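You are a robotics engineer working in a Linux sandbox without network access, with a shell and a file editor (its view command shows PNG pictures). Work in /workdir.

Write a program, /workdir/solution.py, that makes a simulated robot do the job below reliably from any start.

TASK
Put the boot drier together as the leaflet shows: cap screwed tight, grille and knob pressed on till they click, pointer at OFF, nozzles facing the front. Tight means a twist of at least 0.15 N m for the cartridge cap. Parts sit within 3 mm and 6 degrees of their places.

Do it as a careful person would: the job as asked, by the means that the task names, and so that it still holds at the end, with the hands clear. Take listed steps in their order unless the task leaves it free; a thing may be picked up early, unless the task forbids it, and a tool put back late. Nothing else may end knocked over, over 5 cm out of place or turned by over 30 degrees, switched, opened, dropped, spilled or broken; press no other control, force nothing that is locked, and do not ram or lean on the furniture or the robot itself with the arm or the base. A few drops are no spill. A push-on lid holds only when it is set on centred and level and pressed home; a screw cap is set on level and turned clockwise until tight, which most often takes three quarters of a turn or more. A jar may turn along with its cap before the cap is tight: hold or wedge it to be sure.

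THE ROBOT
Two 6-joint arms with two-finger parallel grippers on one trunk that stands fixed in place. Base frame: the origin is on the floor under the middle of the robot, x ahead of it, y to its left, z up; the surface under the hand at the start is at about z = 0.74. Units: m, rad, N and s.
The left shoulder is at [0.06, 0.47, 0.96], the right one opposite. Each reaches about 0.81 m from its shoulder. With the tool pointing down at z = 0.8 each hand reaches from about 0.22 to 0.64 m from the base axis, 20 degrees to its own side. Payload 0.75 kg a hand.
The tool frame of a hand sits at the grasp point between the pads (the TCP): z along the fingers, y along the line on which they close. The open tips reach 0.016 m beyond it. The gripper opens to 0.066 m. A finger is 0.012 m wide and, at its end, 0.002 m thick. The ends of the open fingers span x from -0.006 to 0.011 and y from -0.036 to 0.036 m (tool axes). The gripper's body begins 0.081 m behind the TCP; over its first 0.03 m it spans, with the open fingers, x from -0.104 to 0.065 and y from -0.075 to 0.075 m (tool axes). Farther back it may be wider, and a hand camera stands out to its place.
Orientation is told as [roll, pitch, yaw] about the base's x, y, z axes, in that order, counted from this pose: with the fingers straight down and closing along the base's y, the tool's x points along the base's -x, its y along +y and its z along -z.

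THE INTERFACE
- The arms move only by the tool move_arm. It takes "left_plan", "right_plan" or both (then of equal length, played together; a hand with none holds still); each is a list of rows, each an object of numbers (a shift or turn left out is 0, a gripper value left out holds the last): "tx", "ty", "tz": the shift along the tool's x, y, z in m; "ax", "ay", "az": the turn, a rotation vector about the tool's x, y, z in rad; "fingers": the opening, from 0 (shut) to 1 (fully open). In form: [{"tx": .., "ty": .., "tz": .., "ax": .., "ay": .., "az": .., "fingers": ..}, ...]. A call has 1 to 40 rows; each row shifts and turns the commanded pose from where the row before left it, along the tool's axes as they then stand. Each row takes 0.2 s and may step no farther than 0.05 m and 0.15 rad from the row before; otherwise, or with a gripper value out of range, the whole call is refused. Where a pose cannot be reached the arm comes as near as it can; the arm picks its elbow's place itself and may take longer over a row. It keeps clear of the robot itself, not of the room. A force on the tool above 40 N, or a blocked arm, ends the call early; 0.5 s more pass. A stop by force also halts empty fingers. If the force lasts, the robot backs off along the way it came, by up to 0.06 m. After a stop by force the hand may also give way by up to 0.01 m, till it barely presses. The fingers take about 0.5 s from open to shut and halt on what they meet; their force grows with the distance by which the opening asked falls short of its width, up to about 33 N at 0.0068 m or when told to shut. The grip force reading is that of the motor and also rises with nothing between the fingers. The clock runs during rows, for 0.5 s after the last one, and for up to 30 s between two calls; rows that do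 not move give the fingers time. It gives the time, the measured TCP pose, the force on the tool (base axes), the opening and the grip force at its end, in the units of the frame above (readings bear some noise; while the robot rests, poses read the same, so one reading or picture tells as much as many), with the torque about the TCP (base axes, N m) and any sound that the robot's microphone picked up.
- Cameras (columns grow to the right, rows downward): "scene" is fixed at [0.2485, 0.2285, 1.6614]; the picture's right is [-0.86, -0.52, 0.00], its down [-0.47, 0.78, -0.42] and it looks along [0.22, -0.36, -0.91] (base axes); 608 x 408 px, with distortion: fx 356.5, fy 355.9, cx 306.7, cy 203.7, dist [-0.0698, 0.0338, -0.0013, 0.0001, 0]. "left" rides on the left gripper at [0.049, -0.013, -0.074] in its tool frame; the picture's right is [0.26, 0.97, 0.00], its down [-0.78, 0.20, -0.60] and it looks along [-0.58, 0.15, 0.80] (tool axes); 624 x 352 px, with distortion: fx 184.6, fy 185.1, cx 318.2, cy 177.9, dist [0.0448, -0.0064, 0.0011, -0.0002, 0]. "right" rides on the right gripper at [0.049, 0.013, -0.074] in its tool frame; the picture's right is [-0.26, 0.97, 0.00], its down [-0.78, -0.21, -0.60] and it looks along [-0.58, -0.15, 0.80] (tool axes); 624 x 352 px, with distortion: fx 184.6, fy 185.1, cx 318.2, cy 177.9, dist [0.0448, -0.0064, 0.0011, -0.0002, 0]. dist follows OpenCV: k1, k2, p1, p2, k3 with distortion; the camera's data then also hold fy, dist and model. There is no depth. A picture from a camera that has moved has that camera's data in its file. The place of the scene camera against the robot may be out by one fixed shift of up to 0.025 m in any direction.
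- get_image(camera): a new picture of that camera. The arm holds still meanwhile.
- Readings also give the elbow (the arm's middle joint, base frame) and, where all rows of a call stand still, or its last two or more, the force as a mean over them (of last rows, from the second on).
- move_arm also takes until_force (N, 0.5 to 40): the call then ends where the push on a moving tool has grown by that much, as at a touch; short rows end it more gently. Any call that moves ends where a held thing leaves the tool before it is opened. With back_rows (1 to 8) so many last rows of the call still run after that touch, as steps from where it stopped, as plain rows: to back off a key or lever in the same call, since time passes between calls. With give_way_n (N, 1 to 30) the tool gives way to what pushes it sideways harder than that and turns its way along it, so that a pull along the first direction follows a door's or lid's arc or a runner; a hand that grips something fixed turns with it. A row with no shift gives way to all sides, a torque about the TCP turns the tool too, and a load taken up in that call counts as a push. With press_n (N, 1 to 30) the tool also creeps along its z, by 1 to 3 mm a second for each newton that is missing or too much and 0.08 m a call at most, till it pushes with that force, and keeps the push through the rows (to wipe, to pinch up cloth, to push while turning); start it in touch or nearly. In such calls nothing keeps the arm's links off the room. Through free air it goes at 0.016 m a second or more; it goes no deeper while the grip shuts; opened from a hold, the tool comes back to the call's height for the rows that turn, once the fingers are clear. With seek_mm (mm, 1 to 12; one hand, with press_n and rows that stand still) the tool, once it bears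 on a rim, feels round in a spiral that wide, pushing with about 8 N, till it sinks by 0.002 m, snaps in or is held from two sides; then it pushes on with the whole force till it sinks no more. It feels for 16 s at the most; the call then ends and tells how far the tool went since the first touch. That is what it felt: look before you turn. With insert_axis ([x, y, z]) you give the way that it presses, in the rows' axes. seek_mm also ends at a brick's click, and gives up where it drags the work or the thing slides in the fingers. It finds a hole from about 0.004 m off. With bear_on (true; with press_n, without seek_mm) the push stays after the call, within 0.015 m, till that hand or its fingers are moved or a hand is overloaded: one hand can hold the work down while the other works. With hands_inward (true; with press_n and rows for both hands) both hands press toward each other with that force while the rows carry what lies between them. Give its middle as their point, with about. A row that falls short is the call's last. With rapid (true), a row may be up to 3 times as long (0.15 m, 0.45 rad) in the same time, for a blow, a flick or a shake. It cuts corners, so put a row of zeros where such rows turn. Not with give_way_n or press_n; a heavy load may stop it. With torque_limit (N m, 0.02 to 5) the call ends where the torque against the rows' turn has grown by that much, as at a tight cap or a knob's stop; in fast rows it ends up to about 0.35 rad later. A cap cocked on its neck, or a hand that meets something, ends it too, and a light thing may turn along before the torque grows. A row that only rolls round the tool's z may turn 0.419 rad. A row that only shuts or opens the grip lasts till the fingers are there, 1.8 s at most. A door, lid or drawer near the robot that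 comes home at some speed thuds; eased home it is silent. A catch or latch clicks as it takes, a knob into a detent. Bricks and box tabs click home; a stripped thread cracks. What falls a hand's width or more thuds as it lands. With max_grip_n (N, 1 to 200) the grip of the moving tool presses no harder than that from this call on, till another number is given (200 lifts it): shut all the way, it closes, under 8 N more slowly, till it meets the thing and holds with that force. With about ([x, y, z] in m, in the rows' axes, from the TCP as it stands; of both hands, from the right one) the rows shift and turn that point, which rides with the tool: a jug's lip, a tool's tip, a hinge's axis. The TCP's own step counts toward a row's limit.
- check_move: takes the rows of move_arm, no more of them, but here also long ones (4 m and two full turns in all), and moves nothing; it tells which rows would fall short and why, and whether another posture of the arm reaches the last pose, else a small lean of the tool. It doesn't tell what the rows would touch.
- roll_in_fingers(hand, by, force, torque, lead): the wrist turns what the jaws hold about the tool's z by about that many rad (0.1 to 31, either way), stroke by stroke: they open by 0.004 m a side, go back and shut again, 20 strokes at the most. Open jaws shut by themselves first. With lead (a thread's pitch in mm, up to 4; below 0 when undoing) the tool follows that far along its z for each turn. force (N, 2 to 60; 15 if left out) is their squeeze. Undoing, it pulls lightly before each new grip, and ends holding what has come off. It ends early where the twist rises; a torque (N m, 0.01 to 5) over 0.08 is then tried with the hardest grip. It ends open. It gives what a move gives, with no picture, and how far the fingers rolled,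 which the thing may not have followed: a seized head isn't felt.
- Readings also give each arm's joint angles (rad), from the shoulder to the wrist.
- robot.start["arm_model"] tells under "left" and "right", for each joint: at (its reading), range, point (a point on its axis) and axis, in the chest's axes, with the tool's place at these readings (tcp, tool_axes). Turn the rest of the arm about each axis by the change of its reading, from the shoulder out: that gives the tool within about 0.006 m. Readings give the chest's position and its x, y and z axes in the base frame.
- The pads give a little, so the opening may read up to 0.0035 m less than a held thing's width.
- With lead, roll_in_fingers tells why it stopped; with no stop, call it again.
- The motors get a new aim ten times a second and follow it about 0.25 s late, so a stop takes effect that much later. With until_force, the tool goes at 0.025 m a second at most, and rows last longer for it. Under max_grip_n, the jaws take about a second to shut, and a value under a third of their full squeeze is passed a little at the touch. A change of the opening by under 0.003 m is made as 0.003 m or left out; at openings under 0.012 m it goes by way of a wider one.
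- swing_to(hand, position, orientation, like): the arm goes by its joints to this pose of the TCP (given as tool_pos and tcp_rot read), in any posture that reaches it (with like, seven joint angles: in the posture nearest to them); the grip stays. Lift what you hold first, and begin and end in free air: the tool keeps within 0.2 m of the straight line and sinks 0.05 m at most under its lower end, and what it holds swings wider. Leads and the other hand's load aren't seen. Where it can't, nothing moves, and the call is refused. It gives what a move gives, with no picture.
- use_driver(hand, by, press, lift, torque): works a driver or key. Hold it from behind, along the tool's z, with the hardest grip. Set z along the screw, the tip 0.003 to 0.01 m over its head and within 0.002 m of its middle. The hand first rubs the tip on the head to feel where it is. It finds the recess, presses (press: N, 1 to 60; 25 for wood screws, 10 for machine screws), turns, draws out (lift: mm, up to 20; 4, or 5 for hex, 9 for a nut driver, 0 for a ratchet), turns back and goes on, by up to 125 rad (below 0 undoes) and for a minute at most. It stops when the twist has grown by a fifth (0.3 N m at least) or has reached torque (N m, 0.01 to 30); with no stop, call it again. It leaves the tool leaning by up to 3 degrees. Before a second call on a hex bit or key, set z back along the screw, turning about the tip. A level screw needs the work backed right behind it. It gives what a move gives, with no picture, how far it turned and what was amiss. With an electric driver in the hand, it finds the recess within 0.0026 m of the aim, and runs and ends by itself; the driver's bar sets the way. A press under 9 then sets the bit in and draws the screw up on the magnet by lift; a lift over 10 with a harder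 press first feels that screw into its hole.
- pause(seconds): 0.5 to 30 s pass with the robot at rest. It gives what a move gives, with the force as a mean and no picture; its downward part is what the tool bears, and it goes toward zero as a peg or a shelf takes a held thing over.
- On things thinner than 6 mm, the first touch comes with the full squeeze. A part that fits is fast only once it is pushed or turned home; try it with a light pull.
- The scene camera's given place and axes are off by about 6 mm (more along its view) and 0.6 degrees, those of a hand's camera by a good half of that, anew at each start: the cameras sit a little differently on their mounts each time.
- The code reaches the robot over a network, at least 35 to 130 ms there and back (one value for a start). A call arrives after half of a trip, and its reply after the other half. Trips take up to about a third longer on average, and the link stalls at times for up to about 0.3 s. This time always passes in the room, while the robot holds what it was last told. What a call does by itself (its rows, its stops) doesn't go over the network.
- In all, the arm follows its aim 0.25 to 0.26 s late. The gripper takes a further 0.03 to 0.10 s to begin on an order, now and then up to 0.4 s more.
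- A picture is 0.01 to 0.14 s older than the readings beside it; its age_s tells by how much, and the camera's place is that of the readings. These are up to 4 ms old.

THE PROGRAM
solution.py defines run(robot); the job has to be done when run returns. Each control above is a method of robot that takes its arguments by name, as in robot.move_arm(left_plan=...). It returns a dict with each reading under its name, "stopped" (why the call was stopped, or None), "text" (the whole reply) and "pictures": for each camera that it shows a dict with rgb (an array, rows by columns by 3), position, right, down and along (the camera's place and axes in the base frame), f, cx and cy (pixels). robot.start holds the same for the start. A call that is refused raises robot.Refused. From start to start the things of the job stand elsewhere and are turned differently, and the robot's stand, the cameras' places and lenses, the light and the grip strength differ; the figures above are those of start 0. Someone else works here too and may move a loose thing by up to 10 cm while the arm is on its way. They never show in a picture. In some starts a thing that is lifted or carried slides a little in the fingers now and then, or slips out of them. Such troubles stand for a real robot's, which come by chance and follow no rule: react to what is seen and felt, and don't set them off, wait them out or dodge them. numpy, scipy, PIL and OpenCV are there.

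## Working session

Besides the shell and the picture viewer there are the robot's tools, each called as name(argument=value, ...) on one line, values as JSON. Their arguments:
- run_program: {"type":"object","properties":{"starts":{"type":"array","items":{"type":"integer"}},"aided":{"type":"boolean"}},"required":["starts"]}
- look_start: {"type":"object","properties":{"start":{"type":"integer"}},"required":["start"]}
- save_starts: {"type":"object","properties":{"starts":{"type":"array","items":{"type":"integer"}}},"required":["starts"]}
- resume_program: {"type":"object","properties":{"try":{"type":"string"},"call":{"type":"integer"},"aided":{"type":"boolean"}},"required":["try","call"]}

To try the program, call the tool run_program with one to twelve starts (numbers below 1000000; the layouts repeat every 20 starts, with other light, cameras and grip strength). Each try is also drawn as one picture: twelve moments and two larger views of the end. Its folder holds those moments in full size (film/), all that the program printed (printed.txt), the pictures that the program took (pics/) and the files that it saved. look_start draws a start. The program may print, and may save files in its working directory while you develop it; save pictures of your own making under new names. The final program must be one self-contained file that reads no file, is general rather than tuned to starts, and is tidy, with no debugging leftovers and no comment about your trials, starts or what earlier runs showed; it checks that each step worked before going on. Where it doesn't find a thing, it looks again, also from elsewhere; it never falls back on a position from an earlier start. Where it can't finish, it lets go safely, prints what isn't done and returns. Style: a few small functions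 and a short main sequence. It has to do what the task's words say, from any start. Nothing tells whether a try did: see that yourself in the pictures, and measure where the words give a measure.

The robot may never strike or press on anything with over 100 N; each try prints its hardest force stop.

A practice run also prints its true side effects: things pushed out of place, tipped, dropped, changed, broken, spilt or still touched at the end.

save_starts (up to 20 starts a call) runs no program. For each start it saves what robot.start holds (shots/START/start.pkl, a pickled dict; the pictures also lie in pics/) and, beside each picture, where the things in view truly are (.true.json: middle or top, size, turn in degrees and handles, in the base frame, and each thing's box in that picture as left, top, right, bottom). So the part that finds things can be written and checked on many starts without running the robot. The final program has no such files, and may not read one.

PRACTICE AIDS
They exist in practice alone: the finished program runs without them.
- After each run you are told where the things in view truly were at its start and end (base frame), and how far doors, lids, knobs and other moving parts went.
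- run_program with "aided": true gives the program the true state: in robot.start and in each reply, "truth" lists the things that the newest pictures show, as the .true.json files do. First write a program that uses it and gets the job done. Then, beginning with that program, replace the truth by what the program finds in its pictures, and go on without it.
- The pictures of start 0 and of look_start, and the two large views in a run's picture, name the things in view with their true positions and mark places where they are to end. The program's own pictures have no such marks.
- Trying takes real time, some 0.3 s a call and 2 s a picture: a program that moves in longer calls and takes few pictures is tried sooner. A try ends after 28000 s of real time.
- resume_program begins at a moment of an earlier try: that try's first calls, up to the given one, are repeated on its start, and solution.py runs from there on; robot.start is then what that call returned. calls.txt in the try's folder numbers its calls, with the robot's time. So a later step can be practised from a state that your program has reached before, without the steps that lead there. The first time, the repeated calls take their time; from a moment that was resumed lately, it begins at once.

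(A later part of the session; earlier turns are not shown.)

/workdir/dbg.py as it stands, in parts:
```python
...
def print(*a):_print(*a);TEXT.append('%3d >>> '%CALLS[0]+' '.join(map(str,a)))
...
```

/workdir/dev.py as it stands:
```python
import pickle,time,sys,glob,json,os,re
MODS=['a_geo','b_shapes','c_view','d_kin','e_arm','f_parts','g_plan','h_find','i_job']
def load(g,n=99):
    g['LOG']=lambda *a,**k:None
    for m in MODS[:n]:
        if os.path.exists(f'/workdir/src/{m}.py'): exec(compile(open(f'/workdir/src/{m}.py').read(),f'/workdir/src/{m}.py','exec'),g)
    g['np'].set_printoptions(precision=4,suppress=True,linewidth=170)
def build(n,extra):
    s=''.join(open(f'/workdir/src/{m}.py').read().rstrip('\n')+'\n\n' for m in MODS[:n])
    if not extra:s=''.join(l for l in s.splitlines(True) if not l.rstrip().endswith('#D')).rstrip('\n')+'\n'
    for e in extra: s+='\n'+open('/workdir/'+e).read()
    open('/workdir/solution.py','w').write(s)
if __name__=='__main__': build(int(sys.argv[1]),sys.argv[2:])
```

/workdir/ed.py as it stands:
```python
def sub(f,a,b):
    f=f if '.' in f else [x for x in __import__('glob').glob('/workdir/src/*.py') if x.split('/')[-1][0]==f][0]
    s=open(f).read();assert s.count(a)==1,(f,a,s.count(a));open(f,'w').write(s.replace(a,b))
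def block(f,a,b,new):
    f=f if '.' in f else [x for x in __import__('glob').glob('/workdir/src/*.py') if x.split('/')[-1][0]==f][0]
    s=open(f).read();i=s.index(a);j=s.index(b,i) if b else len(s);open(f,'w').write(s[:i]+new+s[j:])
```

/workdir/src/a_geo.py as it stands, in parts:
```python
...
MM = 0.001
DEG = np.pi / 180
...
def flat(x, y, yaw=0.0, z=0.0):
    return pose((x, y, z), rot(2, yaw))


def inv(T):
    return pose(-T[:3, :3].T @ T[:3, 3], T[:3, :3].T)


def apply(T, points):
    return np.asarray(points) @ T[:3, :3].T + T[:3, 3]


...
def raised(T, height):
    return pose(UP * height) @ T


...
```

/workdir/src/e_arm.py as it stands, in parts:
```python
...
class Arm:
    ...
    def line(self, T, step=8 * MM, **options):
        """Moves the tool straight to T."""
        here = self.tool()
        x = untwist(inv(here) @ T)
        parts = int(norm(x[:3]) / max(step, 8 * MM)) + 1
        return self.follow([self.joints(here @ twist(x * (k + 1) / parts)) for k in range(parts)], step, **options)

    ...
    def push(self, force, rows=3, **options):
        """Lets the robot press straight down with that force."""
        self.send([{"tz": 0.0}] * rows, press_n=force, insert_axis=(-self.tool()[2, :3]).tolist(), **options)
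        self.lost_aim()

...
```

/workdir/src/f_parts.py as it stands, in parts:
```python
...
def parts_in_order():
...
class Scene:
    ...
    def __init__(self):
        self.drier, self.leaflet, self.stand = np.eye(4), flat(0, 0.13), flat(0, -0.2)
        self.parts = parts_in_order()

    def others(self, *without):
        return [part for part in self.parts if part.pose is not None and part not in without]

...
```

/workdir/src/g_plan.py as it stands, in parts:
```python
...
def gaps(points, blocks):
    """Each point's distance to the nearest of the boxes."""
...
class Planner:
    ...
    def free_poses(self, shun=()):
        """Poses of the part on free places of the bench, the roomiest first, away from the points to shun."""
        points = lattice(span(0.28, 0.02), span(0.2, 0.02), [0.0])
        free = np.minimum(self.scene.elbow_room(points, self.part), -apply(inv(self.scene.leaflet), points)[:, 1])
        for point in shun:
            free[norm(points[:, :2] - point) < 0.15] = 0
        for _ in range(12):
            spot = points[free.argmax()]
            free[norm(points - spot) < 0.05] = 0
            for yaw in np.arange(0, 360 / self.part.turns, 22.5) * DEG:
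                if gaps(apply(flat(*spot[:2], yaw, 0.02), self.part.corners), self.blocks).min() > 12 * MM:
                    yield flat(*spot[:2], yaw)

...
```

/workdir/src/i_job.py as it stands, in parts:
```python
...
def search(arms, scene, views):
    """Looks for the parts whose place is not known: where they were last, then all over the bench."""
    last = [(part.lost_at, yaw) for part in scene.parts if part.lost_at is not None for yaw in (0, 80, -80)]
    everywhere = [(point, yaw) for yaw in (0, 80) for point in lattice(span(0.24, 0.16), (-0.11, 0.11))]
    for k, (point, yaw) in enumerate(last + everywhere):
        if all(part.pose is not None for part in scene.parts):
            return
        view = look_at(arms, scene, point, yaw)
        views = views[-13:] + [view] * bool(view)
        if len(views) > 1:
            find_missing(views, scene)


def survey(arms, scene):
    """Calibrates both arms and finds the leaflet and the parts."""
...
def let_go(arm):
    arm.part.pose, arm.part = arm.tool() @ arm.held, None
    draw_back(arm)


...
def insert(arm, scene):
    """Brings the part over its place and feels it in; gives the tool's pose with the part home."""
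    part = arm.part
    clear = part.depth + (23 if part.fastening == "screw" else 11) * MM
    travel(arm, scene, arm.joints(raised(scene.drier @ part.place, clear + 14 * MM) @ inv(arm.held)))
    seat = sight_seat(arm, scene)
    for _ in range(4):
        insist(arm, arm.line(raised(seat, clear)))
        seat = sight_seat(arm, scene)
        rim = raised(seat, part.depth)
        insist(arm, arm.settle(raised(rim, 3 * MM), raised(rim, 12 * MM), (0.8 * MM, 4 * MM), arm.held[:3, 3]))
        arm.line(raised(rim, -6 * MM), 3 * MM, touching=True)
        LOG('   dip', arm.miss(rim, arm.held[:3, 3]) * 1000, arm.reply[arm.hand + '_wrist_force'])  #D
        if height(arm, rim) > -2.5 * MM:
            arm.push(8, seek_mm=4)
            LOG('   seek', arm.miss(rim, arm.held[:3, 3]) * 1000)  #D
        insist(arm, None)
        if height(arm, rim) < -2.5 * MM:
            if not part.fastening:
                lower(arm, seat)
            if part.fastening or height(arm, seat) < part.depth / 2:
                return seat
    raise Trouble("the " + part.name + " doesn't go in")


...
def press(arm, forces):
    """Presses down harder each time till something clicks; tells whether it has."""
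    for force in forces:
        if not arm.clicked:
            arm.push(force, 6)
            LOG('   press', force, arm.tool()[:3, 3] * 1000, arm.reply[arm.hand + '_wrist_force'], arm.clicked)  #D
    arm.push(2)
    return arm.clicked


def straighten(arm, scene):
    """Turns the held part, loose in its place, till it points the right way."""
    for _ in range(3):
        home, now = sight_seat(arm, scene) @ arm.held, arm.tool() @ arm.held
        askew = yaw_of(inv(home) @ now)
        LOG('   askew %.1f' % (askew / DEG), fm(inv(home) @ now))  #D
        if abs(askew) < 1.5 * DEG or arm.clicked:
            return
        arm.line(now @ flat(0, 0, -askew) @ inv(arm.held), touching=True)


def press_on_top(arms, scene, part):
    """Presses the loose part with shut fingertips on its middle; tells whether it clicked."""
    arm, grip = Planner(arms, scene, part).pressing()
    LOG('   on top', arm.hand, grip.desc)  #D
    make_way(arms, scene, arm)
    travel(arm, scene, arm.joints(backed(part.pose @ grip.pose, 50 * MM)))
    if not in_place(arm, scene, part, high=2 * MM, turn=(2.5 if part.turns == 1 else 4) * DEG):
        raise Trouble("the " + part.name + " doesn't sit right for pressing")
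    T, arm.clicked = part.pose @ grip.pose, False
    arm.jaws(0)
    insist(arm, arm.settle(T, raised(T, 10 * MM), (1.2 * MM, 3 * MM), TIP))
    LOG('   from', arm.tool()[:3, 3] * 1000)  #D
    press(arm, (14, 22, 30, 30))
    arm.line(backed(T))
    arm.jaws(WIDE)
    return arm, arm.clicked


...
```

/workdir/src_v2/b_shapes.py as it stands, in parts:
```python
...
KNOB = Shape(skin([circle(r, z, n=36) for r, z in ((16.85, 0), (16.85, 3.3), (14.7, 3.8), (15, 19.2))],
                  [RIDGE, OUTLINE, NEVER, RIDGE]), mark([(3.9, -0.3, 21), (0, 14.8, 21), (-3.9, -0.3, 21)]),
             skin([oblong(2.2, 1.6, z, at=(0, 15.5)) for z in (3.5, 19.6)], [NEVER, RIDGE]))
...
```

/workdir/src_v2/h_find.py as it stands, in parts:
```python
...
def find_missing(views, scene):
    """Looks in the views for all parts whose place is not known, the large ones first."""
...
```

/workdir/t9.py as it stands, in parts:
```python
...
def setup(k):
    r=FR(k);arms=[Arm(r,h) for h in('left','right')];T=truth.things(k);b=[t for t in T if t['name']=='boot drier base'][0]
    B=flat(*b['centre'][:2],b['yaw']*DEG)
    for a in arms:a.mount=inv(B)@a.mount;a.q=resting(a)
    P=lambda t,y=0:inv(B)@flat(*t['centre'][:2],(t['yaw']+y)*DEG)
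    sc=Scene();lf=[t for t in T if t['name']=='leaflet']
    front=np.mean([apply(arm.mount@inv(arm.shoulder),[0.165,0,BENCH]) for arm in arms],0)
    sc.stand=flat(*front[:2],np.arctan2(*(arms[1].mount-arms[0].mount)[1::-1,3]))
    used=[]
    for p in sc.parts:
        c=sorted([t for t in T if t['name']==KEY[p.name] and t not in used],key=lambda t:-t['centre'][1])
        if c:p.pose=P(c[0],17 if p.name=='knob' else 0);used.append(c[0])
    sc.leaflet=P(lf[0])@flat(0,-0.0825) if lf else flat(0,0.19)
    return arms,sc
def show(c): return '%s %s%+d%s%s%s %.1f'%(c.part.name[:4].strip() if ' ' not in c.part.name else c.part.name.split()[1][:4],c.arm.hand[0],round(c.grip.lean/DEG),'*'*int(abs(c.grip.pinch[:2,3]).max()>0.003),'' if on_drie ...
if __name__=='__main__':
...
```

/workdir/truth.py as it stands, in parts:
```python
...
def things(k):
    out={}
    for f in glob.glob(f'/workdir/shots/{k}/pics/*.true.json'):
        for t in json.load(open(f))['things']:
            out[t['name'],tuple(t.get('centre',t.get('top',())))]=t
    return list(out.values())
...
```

```bash
cd /workdir; cat > e13.py <<'EOF'
from ed import *
sub('f','''        self.parts = parts_in_order()

''','''        self.parts, self.front = parts_in_order(), flat(0, -0.08)

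    def mark_front(self):
        """The bench is trusted to reach as far to the front as the foremost thing on it."""
        feet = [apply(part.pose, part.corners) for part in self.others()] + [[[0, -0.08, 0]]]
        self.front = self.stand @ flat(0, apply(inv(self.stand), np.concatenate(feet))[:, 1].min())

''')
sub('i','''    find_missing(views, scene)
    search(arms, scene, views)
''','''    find_missing(views, scene)
    search(arms, scene, views)
    scene.mark_front()
''')
sub('g','''        for point in shun:
''','''        free[apply(inv(self.scene.front), points)[:, 1] < 15 * MM] = 0
        for point in shun:
''')
sub('g','''                if gaps(apply(flat(*spot[:2], yaw, 0.02), self.part.corners), self.blocks).min() > 12 * MM:
''','''                corners = apply(flat(*spot[:2], yaw, 0.02), self.part.corners)
                if gaps(corners, self.blocks).min() > 12 * MM and apply(inv(self.scene.front), corners)[:, 1].min() > -10 * MM:
''')
sub('i','''    straighten(arm, scene)
    clicked = press(arm, (12, 18) if part.shape is KNOB else (14, 22, 30))
    let_go(arm)
    if not clicked:
        part.pose = scene.drier @ part.place
        arm, clicked = press_on_top(arms, scene, part)
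    if not clicked:
''','''    for forces in ([6], [12], [18]) if part.shape is KNOB else ([14, 22, 30],):
        if not arm.clicked:
            straighten(arm, scene)
            press(arm, forces)
    let_go(arm)
    if not arm.clicked:
        part.pose = scene.drier @ part.place
        arm = press_on_top(arms, scene, part)
    if not arm.clicked:
''')
sub('i','''    """Presses down harder each time till something clicks; tells whether it has."""''','''    """Presses down harder each time till something clicks."""''')
sub('i','''    arm.push(2)
    return arm.clicked
''','''    arm.push(2)
''')
sub('i','''on its middle; tells whether it clicked."""''','''on its middle; gives the arm that did it."""''')
sub('i','    return arm, arm.clicked\n','    return arm\n')
sub('i','arm.line(raised(rim, -6 * MM), 3 * MM, touching=True)','arm.line(raised(rim, -6 * MM), 3 * MM, touching=True, until_force=22)')
sub('t9.py','    return arms,sc\n','    sc.mark_front()\n    return arms,sc\n')
EOF
python3 e13.py; (OMP_NUM_THREADS=1 OPENBLAS_NUM_THREADS=1 python3 t9.py 0 1 2 3 4 5 6 7 8 9 > o1.txt 2>&1 &  OMP_NUM_THREADS=1 OPENBLAS_NUM_THREADS=1 python3 t9.py 10 11 12 13 14 15 16 17 18 19 > o2.txt 2>&1; wait); cat o1.txt o2.txt
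```

```text
 0 gril l-22* 2.1 | cap l-15 VIA-280,120 0.4 | brac r+22* 2.9 | nozz r-8 VIA240,100 0.5 |  25s
 1 (no cartridge) filt l+0* 3.0 | gril l+0* 1.5 | brac l-8* VIA-280,60 2.9 |  13s
 2 filt r+22* 3.4 | brac r+0* VIA200,120 2.9 |  23s
 3 filt l-22* 1.6 | duct l-28 VIA-280,120 1.2 | brac r+22* 2.0 |  21s
 4 nozz r+8 VIA280,20 0.4 |  21s
 5 brac l+22 1.5 |  7s
 6 cap l-15 VIA-280,120 0.6 | brac l+0* VIA-280,120 3.1 |  14s
 7 gril l+0 VIA-160,-160 0.4 | duct l+35 1.7 | nozz l-15 VIA-280,-140 3.6 | nozz l-35 1.7 |  21s
 8 filt l-15* 1.5 | brac r+8* VIA280,-80 3.8 |  12s
 9 duct l+42 1.9 | nozz r+15 VIA280,-20 2.1 | nozz r-35 1.7 |  17s
10 brac l+0* VIA-280,0 2.6 | nozz r-22 2.7 |  39s
11 duct l+15 VIA-280,40 1.9 |  37s
12 brac l+0* VIA-280,-40 2.8 |  9s
13  5s
14 filt l-22* 1.9 | brac r-8* VIA280,0 2.8 | nozz l+0 VIA-240,20 0.6 | nozz r+15 3.3 |  54s
15 gril l-8* VIA-140,-140 1.0 | nozz l+0 VIA-220,-120 2.7 | nozz l-35 1.6 |  37s
16 brac r+8* VIA280,0 2.8 |  12s
17 gril l+35* 1.6 | cap l-8 VIA-280,-20 0.2 | brac r-22* 1.7 | nozz r-22 2.7 |  33s
18 brac l+0* VIA-220,-60 3.0 | nozz r+15 2.2 |  14s
19 gril l+28* 1.8 | cart l+35 1.6 | brac r-8 VIA160,-180 2.2 | brac r-35* 1.9 |  10s
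```

```bash
cd /workdir; cat > t30.py <<'EOF'
from t9 import *
for k in range(20):
    arms,sc=setup(k);T=truth.things(k);b=[t for t in T if t['name']=='boot drier base'][0];B=flat(*b['centre'][:2],b['yaw']*DEG)
    lf=[t['centre'][0] for t in T if t['name']=='leaflet'];tin=[t['centre'][0] for t in T if t['name']=='red polish tin']
    print(k,'front %.3f'%(B@sc.front)[0,3],'drier',b['centre'][0],lf,tin)
EOF
python3 t30.py; python3 dev.py 9 dbg.py
```

```text
0 front 0.296 drier 0.446 [] [0.335]
1 front 0.198 drier 0.37 [0.59] [0.235]
2 front 0.187 drier 0.362 [] [0.235]
3 front 0.232 drier 0.428 [] []
4 front 0.237 drier 0.415 [] [0.285]
5 front 0.213 drier 0.412 [] []
6 front 0.186 drier 0.368 [0.634] []
7 front 0.278 drier 0.464 [] [0.335]
8 front 0.182 drier 0.365 [] [0.235]
9 front 0.295 drier 0.462 [] [0.335]
10 front 0.190 drier 0.373 [] [0.235]
11 front 0.238 drier 0.411 [] [0.285]
12 front 0.190 drier 0.365 [] []
13 front 0.241 drier 0.426 [0.684] [0.285]
14 front 0.199 drier 0.392 [0.621] []
15 front 0.288 drier 0.454 [] []
16 front 0.192 drier 0.358 [0.634] []
17 front 0.280 drier 0.455 [] [0.335]
18 front 0.235 drier 0.399 [] [0.285]
19 front 0.276 drier 0.475 [] [0.335]
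```

run_program(starts=[115,107,119,103,101,108,110,111,112,118,105,114])

```text
start 115: the program ran to its end; ended at 789 s after 404 calls; force stops 0; side effects: none; picture: runs/024_start115/film.png
truly, at the start (base frame, m): boot drier base middle [0.454, -0.07, 0.775], turned -87.0 degrees; pleated air filter middle [0.319, 0.089, 0.75], turned -76.0 degrees; scent cartridge middle [0.575, 0.159, 0.765], turned 96.0 degrees; drip catcher middle [0.518, -0.37, 0.749], turned 0.0 degrees; air duct middle [0.39, 0.196, 0.819], turned 173.0 degrees; shoe nozzle middle [0.495, 0.126, 0.774], turned -88.0 degrees; air duct middle [0.586, -0.191, 0.819], turned -107.0 degrees; shoe nozzle middle [0.538, -0.276, 0.774], turned -42.0 degrees; duct brace middle [0.321, -0.099, 0.747], turned -91.0 degrees; filter grille middle [0.418, 0.12, 0.747], turned -90.0 degrees; cartridge cap middle [0.489, 0.19, 0.753], turned -85.0 degrees; timer knob middle [0.311, -0.305, 0.75], turned -158.0 degrees; green lace strap middle [0.345, 0.287, 0.757], turned -90.0 degrees; white lace strap middle [0.385, 0.287, 0.757], turned -90.0 degrees; red lace strap middle [0.425, 0.287, 0.757], turned -90.0 degrees; blue lace strap middle [0.465, 0.287, 0.757], turned -90.0 degrees
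truly, at the end (base frame, m): boot drier base middle [0.457, -0.069, 0.775], turned -86.0 degrees; pleated air filter middle [0.497, -0.066, 0.799], turned -86.0 degrees; drip catcher middle [0.417, -0.072, 0.802], turned 94.0 degrees; air duct middle [0.491, 0.014, 0.853], turned -86.0 degrees; shoe nozzle middle [0.489, 0.014, 0.947], turned -86.0 degrees; air duct middle [0.503, -0.145, 0.853], turned -86.0 degrees; shoe nozzle middle [0.501, -0.146, 0.947], turned -86.0 degrees; duct brace middle [0.497, -0.065, 0.906], turned 94.0 degrees; filter grille middle [0.496, -0.066, 0.808], turned -86.0 degrees; cartridge cap middle [0.41, 0.025, 0.814], turned -82.0 degrees; timer knob middle [0.42, -0.169, 0.811], turned -85.0 degrees; tongue of the washed left trainer middle [0.462, 0.402, 0.828], turned to -0.0 degrees (shut 0.0, open 50.0); red polish tin middle [0.335, -0.465, 0.748], turned -90.0 degrees; green lace strap middle [0.345, 0.287, 0.757], turned -90.0 degrees; white lace strap middle [0.385, 0.287, 0.757], turned -90.0 degrees
truly, parts that move: tongue of the washed left trainer turns from 0 (shut) to 50 (open) degrees: -0 at the start, -0 to -0 on the way, -0 at the end; brown box left back ear turns from 90 (shut) to 0 (open) degrees: 0 at the start, 0 to 0 on the way, 0 at the end; brown box left front ear turns from 90 (shut) to 0 (open) degrees: -0 at the start, -0 to -0 on the way, -0 at the end
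calls 401 real 894 s
The boot drier is put together.

start 107: the program ran to its end; ended at 993 s after 449 calls; force stops 3, the hardest at 40 N; side effects: none; picture: runs/024_start107/film.png
truly, at the start (base frame, m): boot drier base middle [0.464, -0.068, 0.775], turned -91.0 degrees; pleated air filter middle [0.32, 0.122, 0.75], turned -87.0 degrees; scent cartridge middle [0.558, 0.134, 0.765], turned 87.0 degrees; drip catcher middle [0.408, -0.304, 0.749], turned -97.0 degrees; air duct middle [0.601, 0.04, 0.819], turned 72.0 degrees; shoe nozzle middle [0.497, 0.113, 0.774], turned -111.0 degrees; air duct middle [0.589, -0.344, 0.819], turned 115.0 degrees; shoe nozzle middle [0.497, -0.312, 0.774], turned -56.0 degrees; duct brace middle [0.313, -0.115, 0.747], turned -82.0 degrees; filter grille middle [0.405, 0.137, 0.747], turned -106.0 degrees; cartridge cap middle [0.487, 0.189, 0.753], turned -77.0 degrees; timer knob middle [0.324, -0.289, 0.75], turned -137.0 degrees; green lace strap middle [0.345, 0.287, 0.757], turned -90.0 degrees; white lace strap middle [0.385, 0.287, 0.757], turned -90.0 degrees; red polish tin middle [0.335, -0.465, 0.748], turned -90.0 degrees; red lace strap middle [0.425, 0.287, 0.757], turned -90.0 degrees
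truly, at the end (base frame, m): boot drier base middle [0.466, -0.069, 0.775], turned -91.0 degrees; pleated air filter middle [0.506, -0.07, 0.799], turned -91.0 degrees; drip catcher middle [0.426, -0.068, 0.802], turned -91.0 degrees; air duct middle [0.507, 0.009, 0.853], turned 88.0 degrees; shoe nozzle middle [0.505, 0.009, 0.947], turned -92.0 degrees; air duct middle [0.504, -0.15, 0.853], turned -91.0 degrees; shoe nozzle middle [0.502, -0.151, 0.947], turned -91.0 degrees; duct brace middle [0.506, -0.07, 0.906], turned 89.0 degrees; filter grille middle [0.506, -0.07, 0.808], turned -91.0 degrees; cartridge cap middle [0.428, 0.029, 0.814], turned -162.0 degrees; timer knob middle [0.42, -0.165, 0.811], turned -93.0 degrees; tongue of the washed left trainer middle [0.462, 0.402, 0.828], turned to -0.0 degrees (shut 0.0, open 50.0); red polish tin middle [0.335, -0.465, 0.748], turned -90.0 degrees; green lace strap middle [0.345, 0.287, 0.757], turned -90.0 degrees; suede brush middle [0.418, -0.465, 0.749], turned -90.0 degrees; white lace strap middle [0.385, 0.287, 0.757], turned -90.0 degrees
truly, parts that move: tongue of the washed left trainer turns from 0 (shut) to 50 (open) degrees: -0 at the start, -0 to -0 on the way, -0 at the end; brown box left front ear turns from 90 (shut) to 0 (open) degrees: -0 at the start, -0 to -0 on the way, -0 at the end; brown box left back ear turns from 90 (shut) to 0 (open) degrees: 0 at the start, 0 to 0 on the way, 0 at the end
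Trying again: the shoe nozzle is no longer where it was
Trying again: the left hand stopped: stopped in row 6 (left hand): the force on the tool passed its limit at 40 N (the readings are from after the stop); the commanded pose is now the measured one
Trying again: the left hand stopped: stopped in row 6 (left hand): the force on the tool passed its limit at 40 N (the readings are from after the stop); the commanded pose is now the measured one
Trying again: the left hand stopped: stopped in row 6 (left hand): the force on the tool passed its limit at 40 N (the readings are from after the stop); the commanded pose is now the measured one
calls 446 real 1121 s
The boot drier is put together.

start 119: the program ran to its end; ended at 712 s after 367 calls; force stops 0; side effects: none; picture: runs/024_start119/film.png
truly, at the start (base frame, m): boot drier base middle [0.475, -0.017, 0.775], turned -88.0 degrees; pleated air filter middle [0.297, 0.165, 0.75], turned -91.0 degrees; scent cartridge middle [0.593, 0.029, 0.765], turned 117.0 degrees; drip catcher middle [0.471, -0.3, 0.749], turned 174.0 degrees; air duct middle [0.623, 0.239, 0.819], turned 4.0 degrees; shoe nozzle middle [0.527, 0.173, 0.774], turned -162.0 degrees; air duct middle [0.598, -0.22, 0.819], turned -154.0 degrees; shoe nozzle middle [0.503, -0.212, 0.774], turned -66.0 degrees; duct brace middle [0.326, -0.008, 0.747], turned -85.0 degrees; filter grille middle [0.417, 0.17, 0.747], turned -87.0 degrees; cartridge cap middle [0.456, 0.249, 0.753], turned 55.0 degrees; timer knob middle [0.32, -0.224, 0.75], turned -138.0 degrees; red polish tin middle [0.335, -0.415, 0.748], turned -90.0 degrees; suede brush middle [0.418, -0.415, 0.749], turned -90.0 degrees; green lace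 strap middle [0.345, 0.337, 0.757], turned -90.0 degrees; white lace strap middle [0.385, 0.337, 0.757], turned -90.0 degrees
truly, at the end (base frame, m): boot drier base middle [0.475, -0.017, 0.775], turned -87.0 degrees; pleated air filter middle [0.515, -0.015, 0.799], turned -88.0 degrees; drip catcher middle [0.436, -0.018, 0.802], turned 92.0 degrees; air duct middle [0.512, 0.065, 0.853], turned -87.0 degrees; shoe nozzle middle [0.51, 0.064, 0.947], turned -87.0 degrees; air duct middle [0.518, -0.094, 0.853], turned -87.0 degrees; shoe nozzle middle [0.516, -0.094, 0.947], turned -88.0 degrees; duct brace middle [0.515, -0.015, 0.906], turned 92.0 degrees; filter grille middle [0.515, -0.015, 0.808], turned -88.0 degrees; cartridge cap middle [0.431, 0.078, 0.814], turned -52.0 degrees; timer knob middle [0.435, -0.116, 0.811], turned -87.0 degrees; tongue of the washed left trainer middle [0.462, 0.452, 0.828], turned to -0.0 degrees (shut 0.0, open 50.0); red polish tin middle [0.335, -0.415, 0.748], turned -90.0 degrees; green lace strap middle [0.345, 0.337, 0.757], turned -90.0 degrees; white lace strap middle [0.385, 0.337, 0.757], turned -90.0 degrees; brown box left front ear middle [0.361, -0.517, 0.741], turned to -0.0 degrees (shut 90.0, open 0.0)
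truly, parts that move: tongue of the washed left trainer turns from 0 (shut) to 50 (open) degrees: -0 at the start, -0 to -0 on the way, -0 at the end; brown box left front ear turns from 90 (shut) to 0 (open) degrees: -0 at the start, -0 to -0 on the way, -0 at the end
Trying again: the air duct is no longer where it was
calls 364 real 826 s
The boot drier is put together.

start 103: the program ran to its end; ended at 782 s after 385 calls; force stops 0; side effects: none; picture: runs/024_start103/film.png
truly, at the start (base frame, m): boot drier base middle [0.428, 0.002, 0.775], turned -90.0 degrees; pleated air filter middle [0.259, 0.228, 0.75], turned -76.0 degrees; scent cartridge middle [0.258, 0.311, 0.765], turned 112.0 degrees; drip catcher middle [0.367, -0.223, 0.749], turned -84.0 degrees; air duct middle [0.561, 0.059, 0.819], turned 94.0 degrees; shoe nozzle middle [0.513, 0.197, 0.774], turned -104.0 degrees; air duct middle [0.553, -0.045, 0.819], turned 15.0 degrees; shoe nozzle middle [0.448, -0.201, 0.774], turned 70.0 degrees; duct brace middle [0.293, 0.028, 0.747], turned -96.0 degrees; filter grille middle [0.357, 0.196, 0.747], turned -103.0 degrees; cartridge cap middle [0.393, 0.279, 0.753], turned -100.0 degrees; timer knob middle [0.267, -0.201, 0.75], turned -153.0 degrees; white lace strap middle [0.335, 0.387, 0.757], turned -90.0 degrees; red lace strap middle [0.375, 0.387, 0.757], turned -90.0 degrees; green lace strap middle [0.295, 0.387, 0.757], turned -90.0 degrees; blue lace strap middle [0.415, 0.387, 0.757], turned -90.0 degrees
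truly, at the end (base frame, m): boot drier base middle [0.428, 0.002, 0.775], turned -90.0 degrees; pleated air filter middle [0.468, 0.002, 0.799], turned 90.0 degrees; drip catcher middle [0.387, 0.002, 0.802], turned -90.0 degrees; air duct middle [0.468, 0.082, 0.853], turned 90.0 degrees; shoe nozzle middle [0.466, 0.081, 0.947], turned -90.0 degrees; air duct middle [0.467, -0.078, 0.853], turned 90.0 degrees; shoe nozzle middle [0.465, -0.078, 0.947], turned -90.0 degrees; duct brace middle [0.468, 0.001, 0.906], turned -90.0 degrees; filter grille middle [0.468, 0.002, 0.808], turned 90.0 degrees; cartridge cap middle [0.388, 0.099, 0.814], turned 178.0 degrees; timer knob middle [0.383, -0.095, 0.811], turned -93.0 degrees; tongue of the washed left trainer middle [0.412, 0.502, 0.828], turned to -0.0 degrees (shut 0.0, open 50.0); green lace strap middle [0.295, 0.387, 0.757], turned -90.0 degrees; white lace strap middle [0.335, 0.387, 0.757], turned -90.0 degrees; red polish tin middle [0.285, -0.365, 0.748], turned -90.0 degrees; red lace strap middle [0.375, 0.387, 0.757], turned -90.0 degrees
truly, parts that move: tongue of the washed left trainer turns from 0 (shut) to 50 (open) degrees: -0 at the start, -0 to -0 on the way, -0 at the end; brown box left back ear turns from 90 (shut) to 0 (open) degrees: 0 at the start, 0 to 0 on the way, 0 at the end; brown box left side turns from 90 (shut) to 0 (open) degrees: 0 at the start, 0 to 0 on the way, 0 at the end; brown box left lid wing turns from 90 (shut) to 0 (open) degrees: 0 at the start, 0 to 0 on the way, 0 at the end; brown box left front ear turns from 90 (shut) to 0 (open) degrees: -0 at the start, -0 to -0 on the way, -0 at the end
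Trying again: the shoe nozzle is no longer where it was
calls 382 real 950 s
The boot drier is put together.

start 101: the program ran to its end; ended at 767 s after 391 calls; force stops 1, the hardest at 40 N; side effects: none; picture: runs/024_start101/film.png
truly, at the start (base frame, m): boot drier base middle [0.37, 0.054, 0.775], turned -89.0 degrees; pleated air filter middle [0.234, 0.344, 0.75], turned 92.0 degrees; scent cartridge middle [0.544, 0.34, 0.765], turned -81.0 degrees; drip catcher middle [0.331, -0.175, 0.749], turned 108.0 degrees; air duct middle [0.337, 0.347, 0.819], turned -177.0 degrees; shoe nozzle middle [0.394, 0.246, 0.774], turned 135.0 degrees; air duct middle [0.508, -0.201, 0.819], turned -139.0 degrees; shoe nozzle middle [0.414, -0.163, 0.774], turned -84.0 degrees; duct brace middle [0.237, 0.164, 0.747], turned -87.0 degrees; filter grille middle [0.309, 0.254, 0.747], turned -76.0 degrees; cartridge cap middle [0.446, 0.335, 0.753], turned 159.0 degrees; timer knob middle [0.219, -0.152, 0.75], turned -174.0 degrees; suede brush middle [0.318, -0.315, 0.749], turned -90.0 degrees; spare laces middle [0.395, -0.315, 0.748], turned -90.0 degrees; red polish tin middle [0.235, -0.315, 0.748], turned -90.0 degrees; suede eraser middle [0.472, -0.315, 0.748], turned -90.0 degrees
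truly, at the end (base frame, m): boot drier base middle [0.37, 0.055, 0.775], turned -89.0 degrees; pleated air filter middle [0.41, 0.055, 0.799], turned 91.0 degrees; drip catcher middle [0.33, 0.055, 0.802], turned -89.0 degrees; air duct middle [0.409, 0.135, 0.853], turned 91.0 degrees; shoe nozzle middle [0.407, 0.135, 0.947], turned -89.0 degrees; air duct middle [0.412, -0.025, 0.853], turned -89.0 degrees; shoe nozzle middle [0.41, -0.025, 0.947], turned -89.0 degrees; duct brace middle [0.41, 0.055, 0.906], turned -89.0 degrees; filter grille middle [0.41, 0.056, 0.808], turned 91.0 degrees; cartridge cap middle [0.329, 0.151, 0.814], turned 162.0 degrees; timer knob middle [0.328, -0.043, 0.811], turned -88.0 degrees; tongue of the washed left trainer middle [0.362, 0.552, 0.828], turned to -0.0 degrees (shut 0.0, open 50.0); green lace strap middle [0.245, 0.437, 0.757], turned -90.0 degrees; white lace strap middle [0.285, 0.437, 0.757], turned -90.0 degrees; red lace strap middle [0.325, 0.437, 0.757], turned -90.0 degrees; brown box left front ear middle [0.26, -0.417, 0.741], turned to -0.0 degrees (shut 90.0, open 0.0)
truly, parts that move: tongue of the washed left trainer turns from 0 (shut) to 50 (open) degrees: -0 at the start, -0 to -0 on the way, -0 at the end; brown box left front ear turns from 90 (shut) to 0 (open) degrees: -0 at the start, -0 to -0 on the way, -0 at the end; brown box wall top turns from 90 (shut) to 0 (open) degrees: -0 at the start, -0 to -0 on the way, -0 at the end; brown box left side turns from 90 (shut) to 0 (open) degrees: 0 at the start, 0 to 0 on the way, 0 at the end; brown box left back ear turns from 90 (shut) to 0 (open) degrees: 0 at the start, 0 to 0 on the way, 0 at the end; brown box left lid wing turns from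 90 (shut) to 0 (open) degrees: 0 at the start, 0 to 0 on the way, 0 at the end
calls 388 real 918 s
The boot drier is put together.

start 108: the program ran to its end; ended at 799 s after 418 calls; force stops 0; side effects: none; picture: runs/024_start108/film.png
truly, at the start (base frame, m): boot drier base middle [0.365, -0.035, 0.775], turned -90.0 degrees; pleated air filter middle [0.209, 0.204, 0.75], turned -101.0 degrees; scent cartridge middle [0.545, 0.235, 0.765], turned 107.0 degrees; drip catcher middle [0.322, -0.239, 0.749], turned 130.0 degrees; air duct middle [0.503, -0.08, 0.819], turned 164.0 degrees; shoe nozzle middle [0.466, 0.153, 0.774], turned 92.0 degrees; air duct middle [0.495, -0.206, 0.819], turned -166.0 degrees; shoe nozzle middle [0.421, -0.256, 0.774], turned -22.0 degrees; duct brace middle [0.206, -0.059, 0.747], turned -91.0 degrees; filter grille middle [0.325, 0.194, 0.747], turned -90.0 degrees; cartridge cap middle [0.409, 0.235, 0.753], turned -76.0 degrees; timer knob middle [0.203, -0.258, 0.75], turned -133.0 degrees; blue lace strap middle [0.365, 0.337, 0.757], turned -90.0 degrees; red lace strap middle [0.325, 0.337, 0.757], turned -90.0 degrees; yellow lace strap middle [0.405, 0.337, 0.757], turned -90.0 degrees; white lace strap middle [0.285, 0.337, 0.757], turned -90.0 degrees
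truly, at the end (base frame, m): boot drier base middle [0.365, -0.035, 0.775], turned -90.0 degrees; pleated air filter middle [0.406, -0.035, 0.799], turned 90.0 degrees; drip catcher middle [0.325, -0.035, 0.802], turned 90.0 degrees; air duct middle [0.406, 0.046, 0.853], turned -90.0 degrees; shoe nozzle middle [0.404, 0.045, 0.947], turned -90.0 degrees; air duct middle [0.406, -0.114, 0.853], turned -90.0 degrees; shoe nozzle middle [0.403, -0.114, 0.947], turned -90.0 degrees; duct brace middle [0.406, -0.035, 0.906], turned 90.0 degrees; filter grille middle [0.405, -0.035, 0.808], turned 90.0 degrees; cartridge cap middle [0.326, 0.063, 0.814], turned -166.0 degrees; timer knob middle [0.321, -0.131, 0.811], turned -90.0 degrees; tongue of the washed left trainer middle [0.362, 0.452, 0.828], turned to -0.0 degrees (shut 0.0, open 50.0); green lace strap middle [0.245, 0.337, 0.757], turned -90.0 degrees; red polish tin middle [0.235, -0.415, 0.748], turned -90.0 degrees; white lace strap middle [0.285, 0.337, 0.757], turned -90.0 degrees; washed left trainer middle [0.36, 0.454, 0.801], turned 90.0 degrees
truly, parts that move: tongue of the washed left trainer turns from 0 (shut) to 50 (open) degrees: -0 at the start, -0 to -0 on the way, -0 at the end; brown box left front ear turns from 90 (shut) to 0 (open) degrees: -0 at the start, -0 to -0 on the way, -0 at the end
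Trying again: the grille doesn't sit right for pressing
calls 415 real 920 s
The boot drier is put together.

start 110: the program ran to its end; ended at 844 s after 404 calls; force stops 0; side effects: none; picture: runs/024_start110/film.png
truly, at the start (base frame, m): boot drier base middle [0.373, 0.078, 0.775], turned -89.0 degrees; pleated air filter middle [0.226, 0.265, 0.75], turned -71.0 degrees; scent cartridge middle [0.503, 0.054, 0.765], turned 82.0 degrees; drip catcher middle [0.305, -0.164, 0.749], turned 88.0 degrees; air duct middle [0.503, 0.183, 0.819], turned 150.0 degrees; shoe nozzle middle [0.464, 0.263, 0.774], turned 71.0 degrees; air duct middle [0.502, -0.124, 0.819], turned 132.0 degrees; shoe nozzle middle [0.411, -0.105, 0.774], turned -79.0 degrees; duct brace middle [0.217, 0.059, 0.747], turned -86.0 degrees; filter grille middle [0.325, 0.282, 0.747], turned 96.0 degrees; cartridge cap middle [0.397, 0.335, 0.753], turned -95.0 degrees; timer knob middle [0.225, -0.104, 0.75], turned -120.0 degrees; suede brush middle [0.318, -0.315, 0.749], turned -90.0 degrees; spare laces middle [0.395, -0.315, 0.748], turned -90.0 degrees; red polish tin middle [0.235, -0.315, 0.748], turned -90.0 degrees; suede eraser middle [0.472, -0.315, 0.748], turned -90.0 degrees
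truly, at the end (base frame, m): boot drier base middle [0.373, 0.078, 0.775], turned -89.0 degrees; pleated air filter middle [0.413, 0.078, 0.799], turned 91.0 degrees; drip catcher middle [0.333, 0.078, 0.802], turned -89.0 degrees; air duct middle [0.411, 0.158, 0.853], turned -89.0 degrees; shoe nozzle middle [0.409, 0.158, 0.947], turned -89.0 degrees; air duct middle [0.415, -0.001, 0.853], turned 91.0 degrees; shoe nozzle middle [0.412, 0.0, 0.947], turned -90.0 degrees; duct brace middle [0.413, 0.079, 0.906], turned 91.0 degrees; filter grille middle [0.413, 0.079, 0.808], turned 91.0 degrees; cartridge cap middle [0.331, 0.174, 0.814], turned 111.0 degrees; timer knob middle [0.331, -0.02, 0.811], turned -89.0 degrees; green lace strap middle [0.245, 0.437, 0.757], turned -90.0 degrees; white lace strap middle [0.285, 0.437, 0.757], turned -90.0 degrees; red lace strap middle [0.325, 0.437, 0.757], turned -90.0 degrees; blue lace strap middle [0.365, 0.437, 0.757], turned -90.0 degrees; brown box left front ear middle [0.26, -0.417, 0.741], turned to -0.0 degrees (shut 90.0, open 0.0)
truly, parts that move: tongue of the washed left trainer turns from 0 (shut) to 50 (open) degrees: -0 at the start, -0 to -0 on the way, -0 at the end; brown box left front ear turns from 90 (shut) to 0 (open) degrees: -0 at the start, -0 to -0 on the way, -0 at the end; brown box wall top turns from 90 (shut) to 0 (open) degrees: -0 at the start, -0 to -0 on the way, -0 at the end; brown box left side turns from 90 (shut) to 0 (open) degrees: 0 at the start, 0 to 0 on the way, 0 at the end; brown box left back ear turns from 90 (shut) to 0 (open) degrees: 0 at the start, 0 to 0 on the way, 0 at the end
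Trying again: the knob doesn't sit right for pressing
calls 403 real 1016 s
The boot drier is put together.

start 111: the program ran to its end; ended at 761 s after 363 calls; force stops 0; side effects: none; picture: runs/024_start111/film.png
truly, at the start (base frame, m): boot drier base middle [0.411, 0.06, 0.775], turned -92.0 degrees; pleated air filter middle [0.288, 0.311, 0.75], turned -77.0 degrees; scent cartridge middle [0.533, 0.193, 0.765], turned 15.0 degrees; drip catcher middle [0.387, -0.172, 0.749], turned -83.0 degrees; air duct middle [0.565, 0.35, 0.819], turned 17.0 degrees; shoe nozzle middle [0.542, 0.254, 0.774], turned -25.0 degrees; air duct middle [0.546, 0.089, 0.819], turned -31.0 degrees; shoe nozzle middle [0.492, -0.15, 0.774], turned -82.0 degrees; duct brace middle [0.271, 0.061, 0.747], turned -86.0 degrees; filter grille middle [0.375, 0.301, 0.747], turned 78.0 degrees; cartridge cap middle [0.467, 0.282, 0.753], turned -101.0 degrees; timer knob middle [0.258, -0.094, 0.75], turned -124.0 degrees; suede brush middle [0.368, -0.315, 0.749], turned -90.0 degrees; red polish tin middle [0.285, -0.315, 0.748], turned -90.0 degrees; spare laces middle [0.445, -0.315, 0.748], turned -90.0 degrees; white lace strap middle [0.335, 0.437, 0.757], turned -90.0 degrees
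truly, at the end (base frame, m): boot drier base middle [0.411, 0.06, 0.775], turned -92.0 degrees; pleated air filter middle [0.451, 0.059, 0.799], turned -92.0 degrees; drip catcher middle [0.371, 0.062, 0.802], turned 88.0 degrees; air duct middle [0.454, 0.138, 0.853], turned -92.0 degrees; shoe nozzle middle [0.452, 0.139, 0.947], turned -91.0 degrees; air duct middle [0.449, -0.021, 0.853], turned 88.0 degrees; shoe nozzle middle [0.447, -0.02, 0.947], turned -92.0 degrees; duct brace middle [0.452, 0.059, 0.906], turned 88.0 degrees; filter grille middle [0.451, 0.059, 0.808], turned 88.0 degrees; cartridge cap middle [0.374, 0.158, 0.814], turned -155.0 degrees; timer knob middle [0.364, -0.036, 0.811], turned -92.0 degrees; tongue of the washed left trainer middle [0.412, 0.552, 0.828], turned to -0.0 degrees (shut 0.0, open 50.0); green lace strap middle [0.295, 0.437, 0.757], turned -90.0 degrees; white lace strap middle [0.335, 0.437, 0.757], turned -90.0 degrees; red lace strap middle [0.375, 0.437, 0.757], turned -90.0 degrees; brown box left front ear middle [0.31, -0.417, 0.741], turned to -0.0 degrees (shut 90.0, open 0.0)
truly, parts that move: tongue of the washed left trainer turns from 0 (shut) to 50 (open) degrees: -0 at the start, -0 to -0 on the way, -0 at the end; brown box left front ear turns from 90 (shut) to 0 (open) degrees: -0 at the start, -0 to -0 on the way, -0 at the end; brown box inner wall turns from 90 (shut) to 0 (open) degrees: 0 at the start, 0 to 0 on the way, 0 at the end; brown box left side turns from 90 (shut) to 0 (open) degrees: 0 at the start, 0 to 0 on the way, 0 at the end
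calls 360 real 918 s
The boot drier is put together.

start 112: the program ran to its end; ended at 790 s after 404 calls; force stops 0; side effects: none; picture: runs/024_start112/film.png
truly, at the start (base frame, m): boot drier base middle [0.365, 0.065, 0.775], turned -90.0 degrees; pleated air filter middle [0.213, 0.252, 0.75], turned -95.0 degrees; scent cartridge middle [0.226, 0.184, 0.765], turned 123.0 degrees; drip catcher middle [0.319, -0.168, 0.749], turned -99.0 degrees; air duct middle [0.488, 0.191, 0.819], turned 68.0 degrees; shoe nozzle middle [0.485, 0.285, 0.774], turned -122.0 degrees; air duct middle [0.501, -0.229, 0.819], turned -115.0 degrees; shoe nozzle middle [0.435, -0.133, 0.774], turned -61.0 degrees; duct brace middle [0.218, 0.03, 0.747], turned -88.0 degrees; filter grille middle [0.324, 0.322, 0.747], turned -168.0 degrees; cartridge cap middle [0.375, 0.248, 0.753], turned -76.0 degrees; timer knob middle [0.226, -0.154, 0.75], turned -156.0 degrees; suede brush middle [0.318, -0.315, 0.749], turned -90.0 degrees; spare laces middle [0.395, -0.315, 0.748], turned -90.0 degrees; red polish tin middle [0.235, -0.315, 0.748], turned -90.0 degrees; suede eraser middle [0.472, -0.315, 0.748], turned -90.0 degrees
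truly, at the end (base frame, m): boot drier base middle [0.365, 0.065, 0.775], turned -90.0 degrees; pleated air filter middle [0.405, 0.065, 0.799], turned 90.0 degrees; drip catcher middle [0.325, 0.065, 0.802], turned 90.0 degrees; air duct middle [0.405, 0.145, 0.853], turned 90.0 degrees; shoe nozzle middle [0.403, 0.144, 0.947], turned -90.0 degrees; air duct middle [0.406, -0.015, 0.853], turned -90.0 degrees; shoe nozzle middle [0.403, -0.014, 0.947], turned -90.0 degrees; duct brace middle [0.406, 0.065, 0.906], turned -90.0 degrees; filter grille middle [0.405, 0.065, 0.808], turned 90.0 degrees; cartridge cap middle [0.325, 0.162, 0.814], turned 152.0 degrees; timer knob middle [0.321, -0.032, 0.811], turned -90.0 degrees; tongue of the washed left trainer middle [0.362, 0.552, 0.828], turned to -0.0 degrees (shut 0.0, open 50.0); green lace strap middle [0.245, 0.437, 0.757], turned -90.0 degrees; white lace strap middle [0.285, 0.437, 0.757], turned -90.0 degrees; red lace strap middle [0.325, 0.437, 0.757], turned -90.0 degrees; brown box left front ear middle [0.26, -0.417, 0.741], turned to -0.0 degrees (shut 90.0, open 0.0)
truly, parts that move: tongue of the washed left trainer turns from 0 (shut) to 50 (open) degrees: -0 at the start, -0 to -0 on the way, -0 at the end; brown box left front ear turns from 90 (shut) to 0 (open) degrees: -0 at the start, -0 to -0 on the way, -0 at the end; brown box wall top turns from 90 (shut) to 0 (open) degrees: -0 at the start, -0 to -0 on the way, -0 at the end; brown box left back ear turns from 90 (shut) to 0 (open) degrees: 0 at the start, 0 to 0 on the way, 0 at the end; brown box left lid wing turns from 90 (shut) to 0 (open) degrees: 0 at the start, 0 to 0 on the way, 0 at the end; brown box left side turns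 from 90 (shut) to 0 (open) degrees: 0 at the start, 0 to 0 on the way, 0 at the end
Trying again: the brace is not in the fingers
calls 401 real 934 s
The boot drier is put together.

start 118: the program ran to its end; ended at 761 s after 369 calls; force stops 0; side effects: none; picture: runs/024_start118/film.png
truly, at the start (base frame, m): boot drier base middle [0.399, 0.01, 0.775], turned -88.0 degrees; pleated air filter middle [0.293, 0.204, 0.75], turned -115.0 degrees; scent cartridge middle [0.534, 0.0, 0.765], turned 115.0 degrees; drip catcher middle [0.489, -0.208, 0.749], turned -79.0 degrees; air duct middle [0.63, 0.283, 0.819], turned -159.0 degrees; shoe nozzle middle [0.463, 0.202, 0.774], turned -143.0 degrees; air duct middle [0.405, -0.258, 0.819], turned -5.0 degrees; shoe nozzle middle [0.376, -0.171, 0.774], turned -80.0 degrees; duct brace middle [0.259, 0.047, 0.747], turned -92.0 degrees; filter grille middle [0.374, 0.253, 0.747], turned -103.0 degrees; cartridge cap middle [0.522, 0.294, 0.753], turned -91.0 degrees; timer knob middle [0.305, -0.247, 0.75], turned -160.0 degrees; suede brush middle [0.368, -0.365, 0.749], turned -90.0 degrees; spare laces middle [0.445, -0.365, 0.748], turned -90.0 degrees; red polish tin middle [0.285, -0.365, 0.748], turned -90.0 degrees; red lace strap middle [0.375, 0.387, 0.757], turned -90.0 degrees
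truly, at the end (base frame, m): boot drier base middle [0.398, 0.011, 0.775], turned -88.0 degrees; pleated air filter middle [0.437, 0.011, 0.799], turned 92.0 degrees; drip catcher middle [0.357, 0.009, 0.802], turned 92.0 degrees; air duct middle [0.436, 0.092, 0.853], turned 92.0 degrees; shoe nozzle middle [0.433, 0.092, 0.947], turned -88.0 degrees; air duct middle [0.44, -0.068, 0.853], turned -89.0 degrees; shoe nozzle middle [0.438, -0.068, 0.947], turned -89.0 degrees; duct brace middle [0.438, 0.012, 0.906], turned 92.0 degrees; filter grille middle [0.438, 0.012, 0.808], turned 92.0 degrees; cartridge cap middle [0.355, 0.107, 0.814], turned 173.0 degrees; timer knob middle [0.356, -0.088, 0.811], turned -89.0 degrees; tongue of the washed left trainer middle [0.412, 0.502, 0.828], turned to -0.0 degrees (shut 0.0, open 50.0); green lace strap middle [0.295, 0.387, 0.757], turned -90.0 degrees; white lace strap middle [0.335, 0.387, 0.757], turned -90.0 degrees; red polish tin middle [0.285, -0.365, 0.748], turned -90.0 degrees; red lace strap middle [0.375, 0.387, 0.757], turned -90.0 degrees
truly, parts that move: tongue of the washed left trainer turns from 0 (shut) to 50 (open) degrees: -0 at the start, -0 to -0 on the way, -0 at the end; brown box left side turns from 90 (shut) to 0 (open) degrees: 0 at the start, 0 to 0 on the way, 0 at the end; brown box left back ear turns from 90 (shut) to 0 (open) degrees: 0 at the start, 0 to 0 on the way, 0 at the end; brown box left front ear turns from 90 (shut) to 0 (open) degrees: -0 at the start, -0 to -0 on the way, -0 at the end
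calls 368 real 873 s
The boot drier is put together.

start 105: the program did not end by itself; ended at 65 s after 32 calls; force stops 0; side effects: none; picture: runs/024_start105/film.png
truly, at the start (base frame, m): boot drier base middle [0.412, -0.001, 0.775], turned -87.0 degrees; pleated air filter middle [0.295, 0.224, 0.75], turned -82.0 degrees; scent cartridge middle [0.228, 0.195, 0.765], turned 17.0 degrees; drip catcher middle [0.364, -0.233, 0.749], turned -90.0 degrees; air duct middle [0.557, -0.121, 0.819], turned -175.0 degrees; shoe nozzle middle [0.45, 0.216, 0.774], turned -85.0 degrees; air duct middle [0.547, 0.106, 0.819], turned 97.0 degrees; shoe nozzle middle [0.443, -0.196, 0.774], turned -67.0 degrees; duct brace middle [0.277, 0.041, 0.747], turned -94.0 degrees; filter grille middle [0.375, 0.231, 0.747], turned -83.0 degrees; cartridge cap middle [0.465, 0.29, 0.753], turned -81.0 degrees; timer knob middle [0.292, -0.21, 0.75], turned -157.0 degrees; suede brush middle [0.368, -0.365, 0.749], turned -90.0 degrees; red polish tin middle [0.285, -0.365, 0.748], turned -90.0 degrees; spare laces middle [0.445, -0.365, 0.748], turned -90.0 degrees; leaflet middle [0.687, -0.008, 0.88], turned -89.0 degrees
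truly, at the end (base frame, m): boot drier base middle [0.412, -0.001, 0.775], turned -87.0 degrees; pleated air filter middle [0.295, 0.224, 0.75], turned -82.0 degrees; scent cartridge middle [0.228, 0.195, 0.765], turned 17.0 degrees; drip catcher middle [0.364, -0.233, 0.749], turned -90.0 degrees; air duct middle [0.557, -0.121, 0.819], turned -175.0 degrees; shoe nozzle middle [0.45, 0.216, 0.774], turned -85.0 degrees; air duct middle [0.547, 0.106, 0.819], turned 97.0 degrees; shoe nozzle middle [0.443, -0.196, 0.774], turned -67.0 degrees; duct brace middle [0.277, 0.041, 0.747], turned -94.0 degrees; filter grille middle [0.375, 0.231, 0.747], turned -83.0 degrees; cartridge cap middle [0.465, 0.29, 0.753], turned -81.0 degrees; timer knob middle [0.292, -0.21, 0.75], turned -157.0 degrees; tongue of the washed left trainer middle [0.411, 0.502, 0.828], turned to -0.0 degrees (shut 0.0, open 50.0); green lace strap middle [0.295, 0.387, 0.757], turned -90.0 degrees; white lace strap middle [0.335, 0.387, 0.757], turned -90.0 degrees; red polish tin middle [0.285, -0.365, 0.748], turned -90.0 degrees
truly, parts that move: tongue of the washed left trainer turns from 0 (shut) to 50 (open) degrees: -0 at the start, -0 to -0 on the way, -0 at the end

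start 114: the program ran to its end; ended at 830 s after 408 calls; force stops 0; side effects: none; picture: runs/024_start114/film.png
truly, at the start (base frame, m): boot drier base middle [0.392, -0.041, 0.775], turned -92.0 degrees; pleated air filter middle [0.226, 0.205, 0.75], turned -78.0 degrees; scent cartridge middle [0.462, 0.194, 0.765], turned 113.0 degrees; drip catcher middle [0.367, -0.267, 0.749], turned -85.0 degrees; air duct middle [0.571, 0.23, 0.819], turned -72.0 degrees; shoe nozzle middle [0.395, 0.172, 0.774], turned 36.0 degrees; air duct middle [0.473, -0.34, 0.819], turned 131.0 degrees; shoe nozzle middle [0.478, -0.225, 0.774], turned -64.0 degrees; duct brace middle [0.234, -0.025, 0.747], turned -82.0 degrees; filter grille middle [0.313, 0.182, 0.747], turned -82.0 degrees; cartridge cap middle [0.392, 0.245, 0.753], turned -88.0 degrees; timer knob middle [0.238, -0.243, 0.75], turned -144.0 degrees; leaflet middle [0.621, -0.032, 0.88], turned -86.0 degrees; blue lace strap middle [0.365, 0.337, 0.757], turned -90.0 degrees; red lace strap middle [0.325, 0.337, 0.757], turned -90.0 degrees; yellow lace strap middle [0.405, 0.337, 0.757], turned -90.0 degrees
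truly, at the end (base frame, m): boot drier base middle [0.391, -0.04, 0.775], turned -92.0 degrees; pleated air filter middle [0.431, -0.041, 0.799], turned 88.0 degrees; drip catcher middle [0.351, -0.039, 0.802], turned -92.0 degrees; air duct middle [0.434, 0.039, 0.853], turned -92.0 degrees; shoe nozzle middle [0.431, 0.039, 0.947], turned -93.0 degrees; air duct middle [0.429, -0.121, 0.853], turned -92.0 degrees; shoe nozzle middle [0.427, -0.121, 0.947], turned -92.0 degrees; duct brace middle [0.432, -0.041, 0.906], turned -92.0 degrees; filter grille middle [0.431, -0.041, 0.808], turned -92.0 degrees; cartridge cap middle [0.354, 0.058, 0.814], turned -48.0 degrees; timer knob middle [0.344, -0.135, 0.811], turned -92.0 degrees; tongue of the washed left trainer middle [0.362, 0.452, 0.828], turned to -0.0 degrees (shut 0.0, open 50.0); green lace strap middle [0.245, 0.337, 0.757], turned -90.0 degrees; red polish tin middle [0.235, -0.415, 0.748], turned -90.0 degrees; white lace strap middle [0.285, 0.337, 0.757], turned -90.0 degrees; washed left trainer middle [0.36, 0.454, 0.801], turned 90.0 degrees
truly, parts that move: tongue of the washed left trainer turns from 0 (shut) to 50 (open) degrees: -0 at the start, -0 to -0 on the way, -0 at the end; brown box left side turns from 90 (shut) to 0 (open) degrees: 0 at the start, 0 to 0 on the way, 0 at the end; brown box left front ear turns from 90 (shut) to 0 (open) degrees: -0 at the start, -0 to -0 on the way, -0 at the end; brown box left back ear turns from 90 (shut) to 0 (open) degrees: 0 at the start, 0 to 0 on the way, 0 at the end; brown box left lid wing turns from 90 (shut) to 0 (open) degrees: 0 at the start, 0 to 0 on the way, 0 at the end
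Trying again: the right hand stopped: there is no clear way
calls 405 real 1044 s
The boot drier is put together.
```

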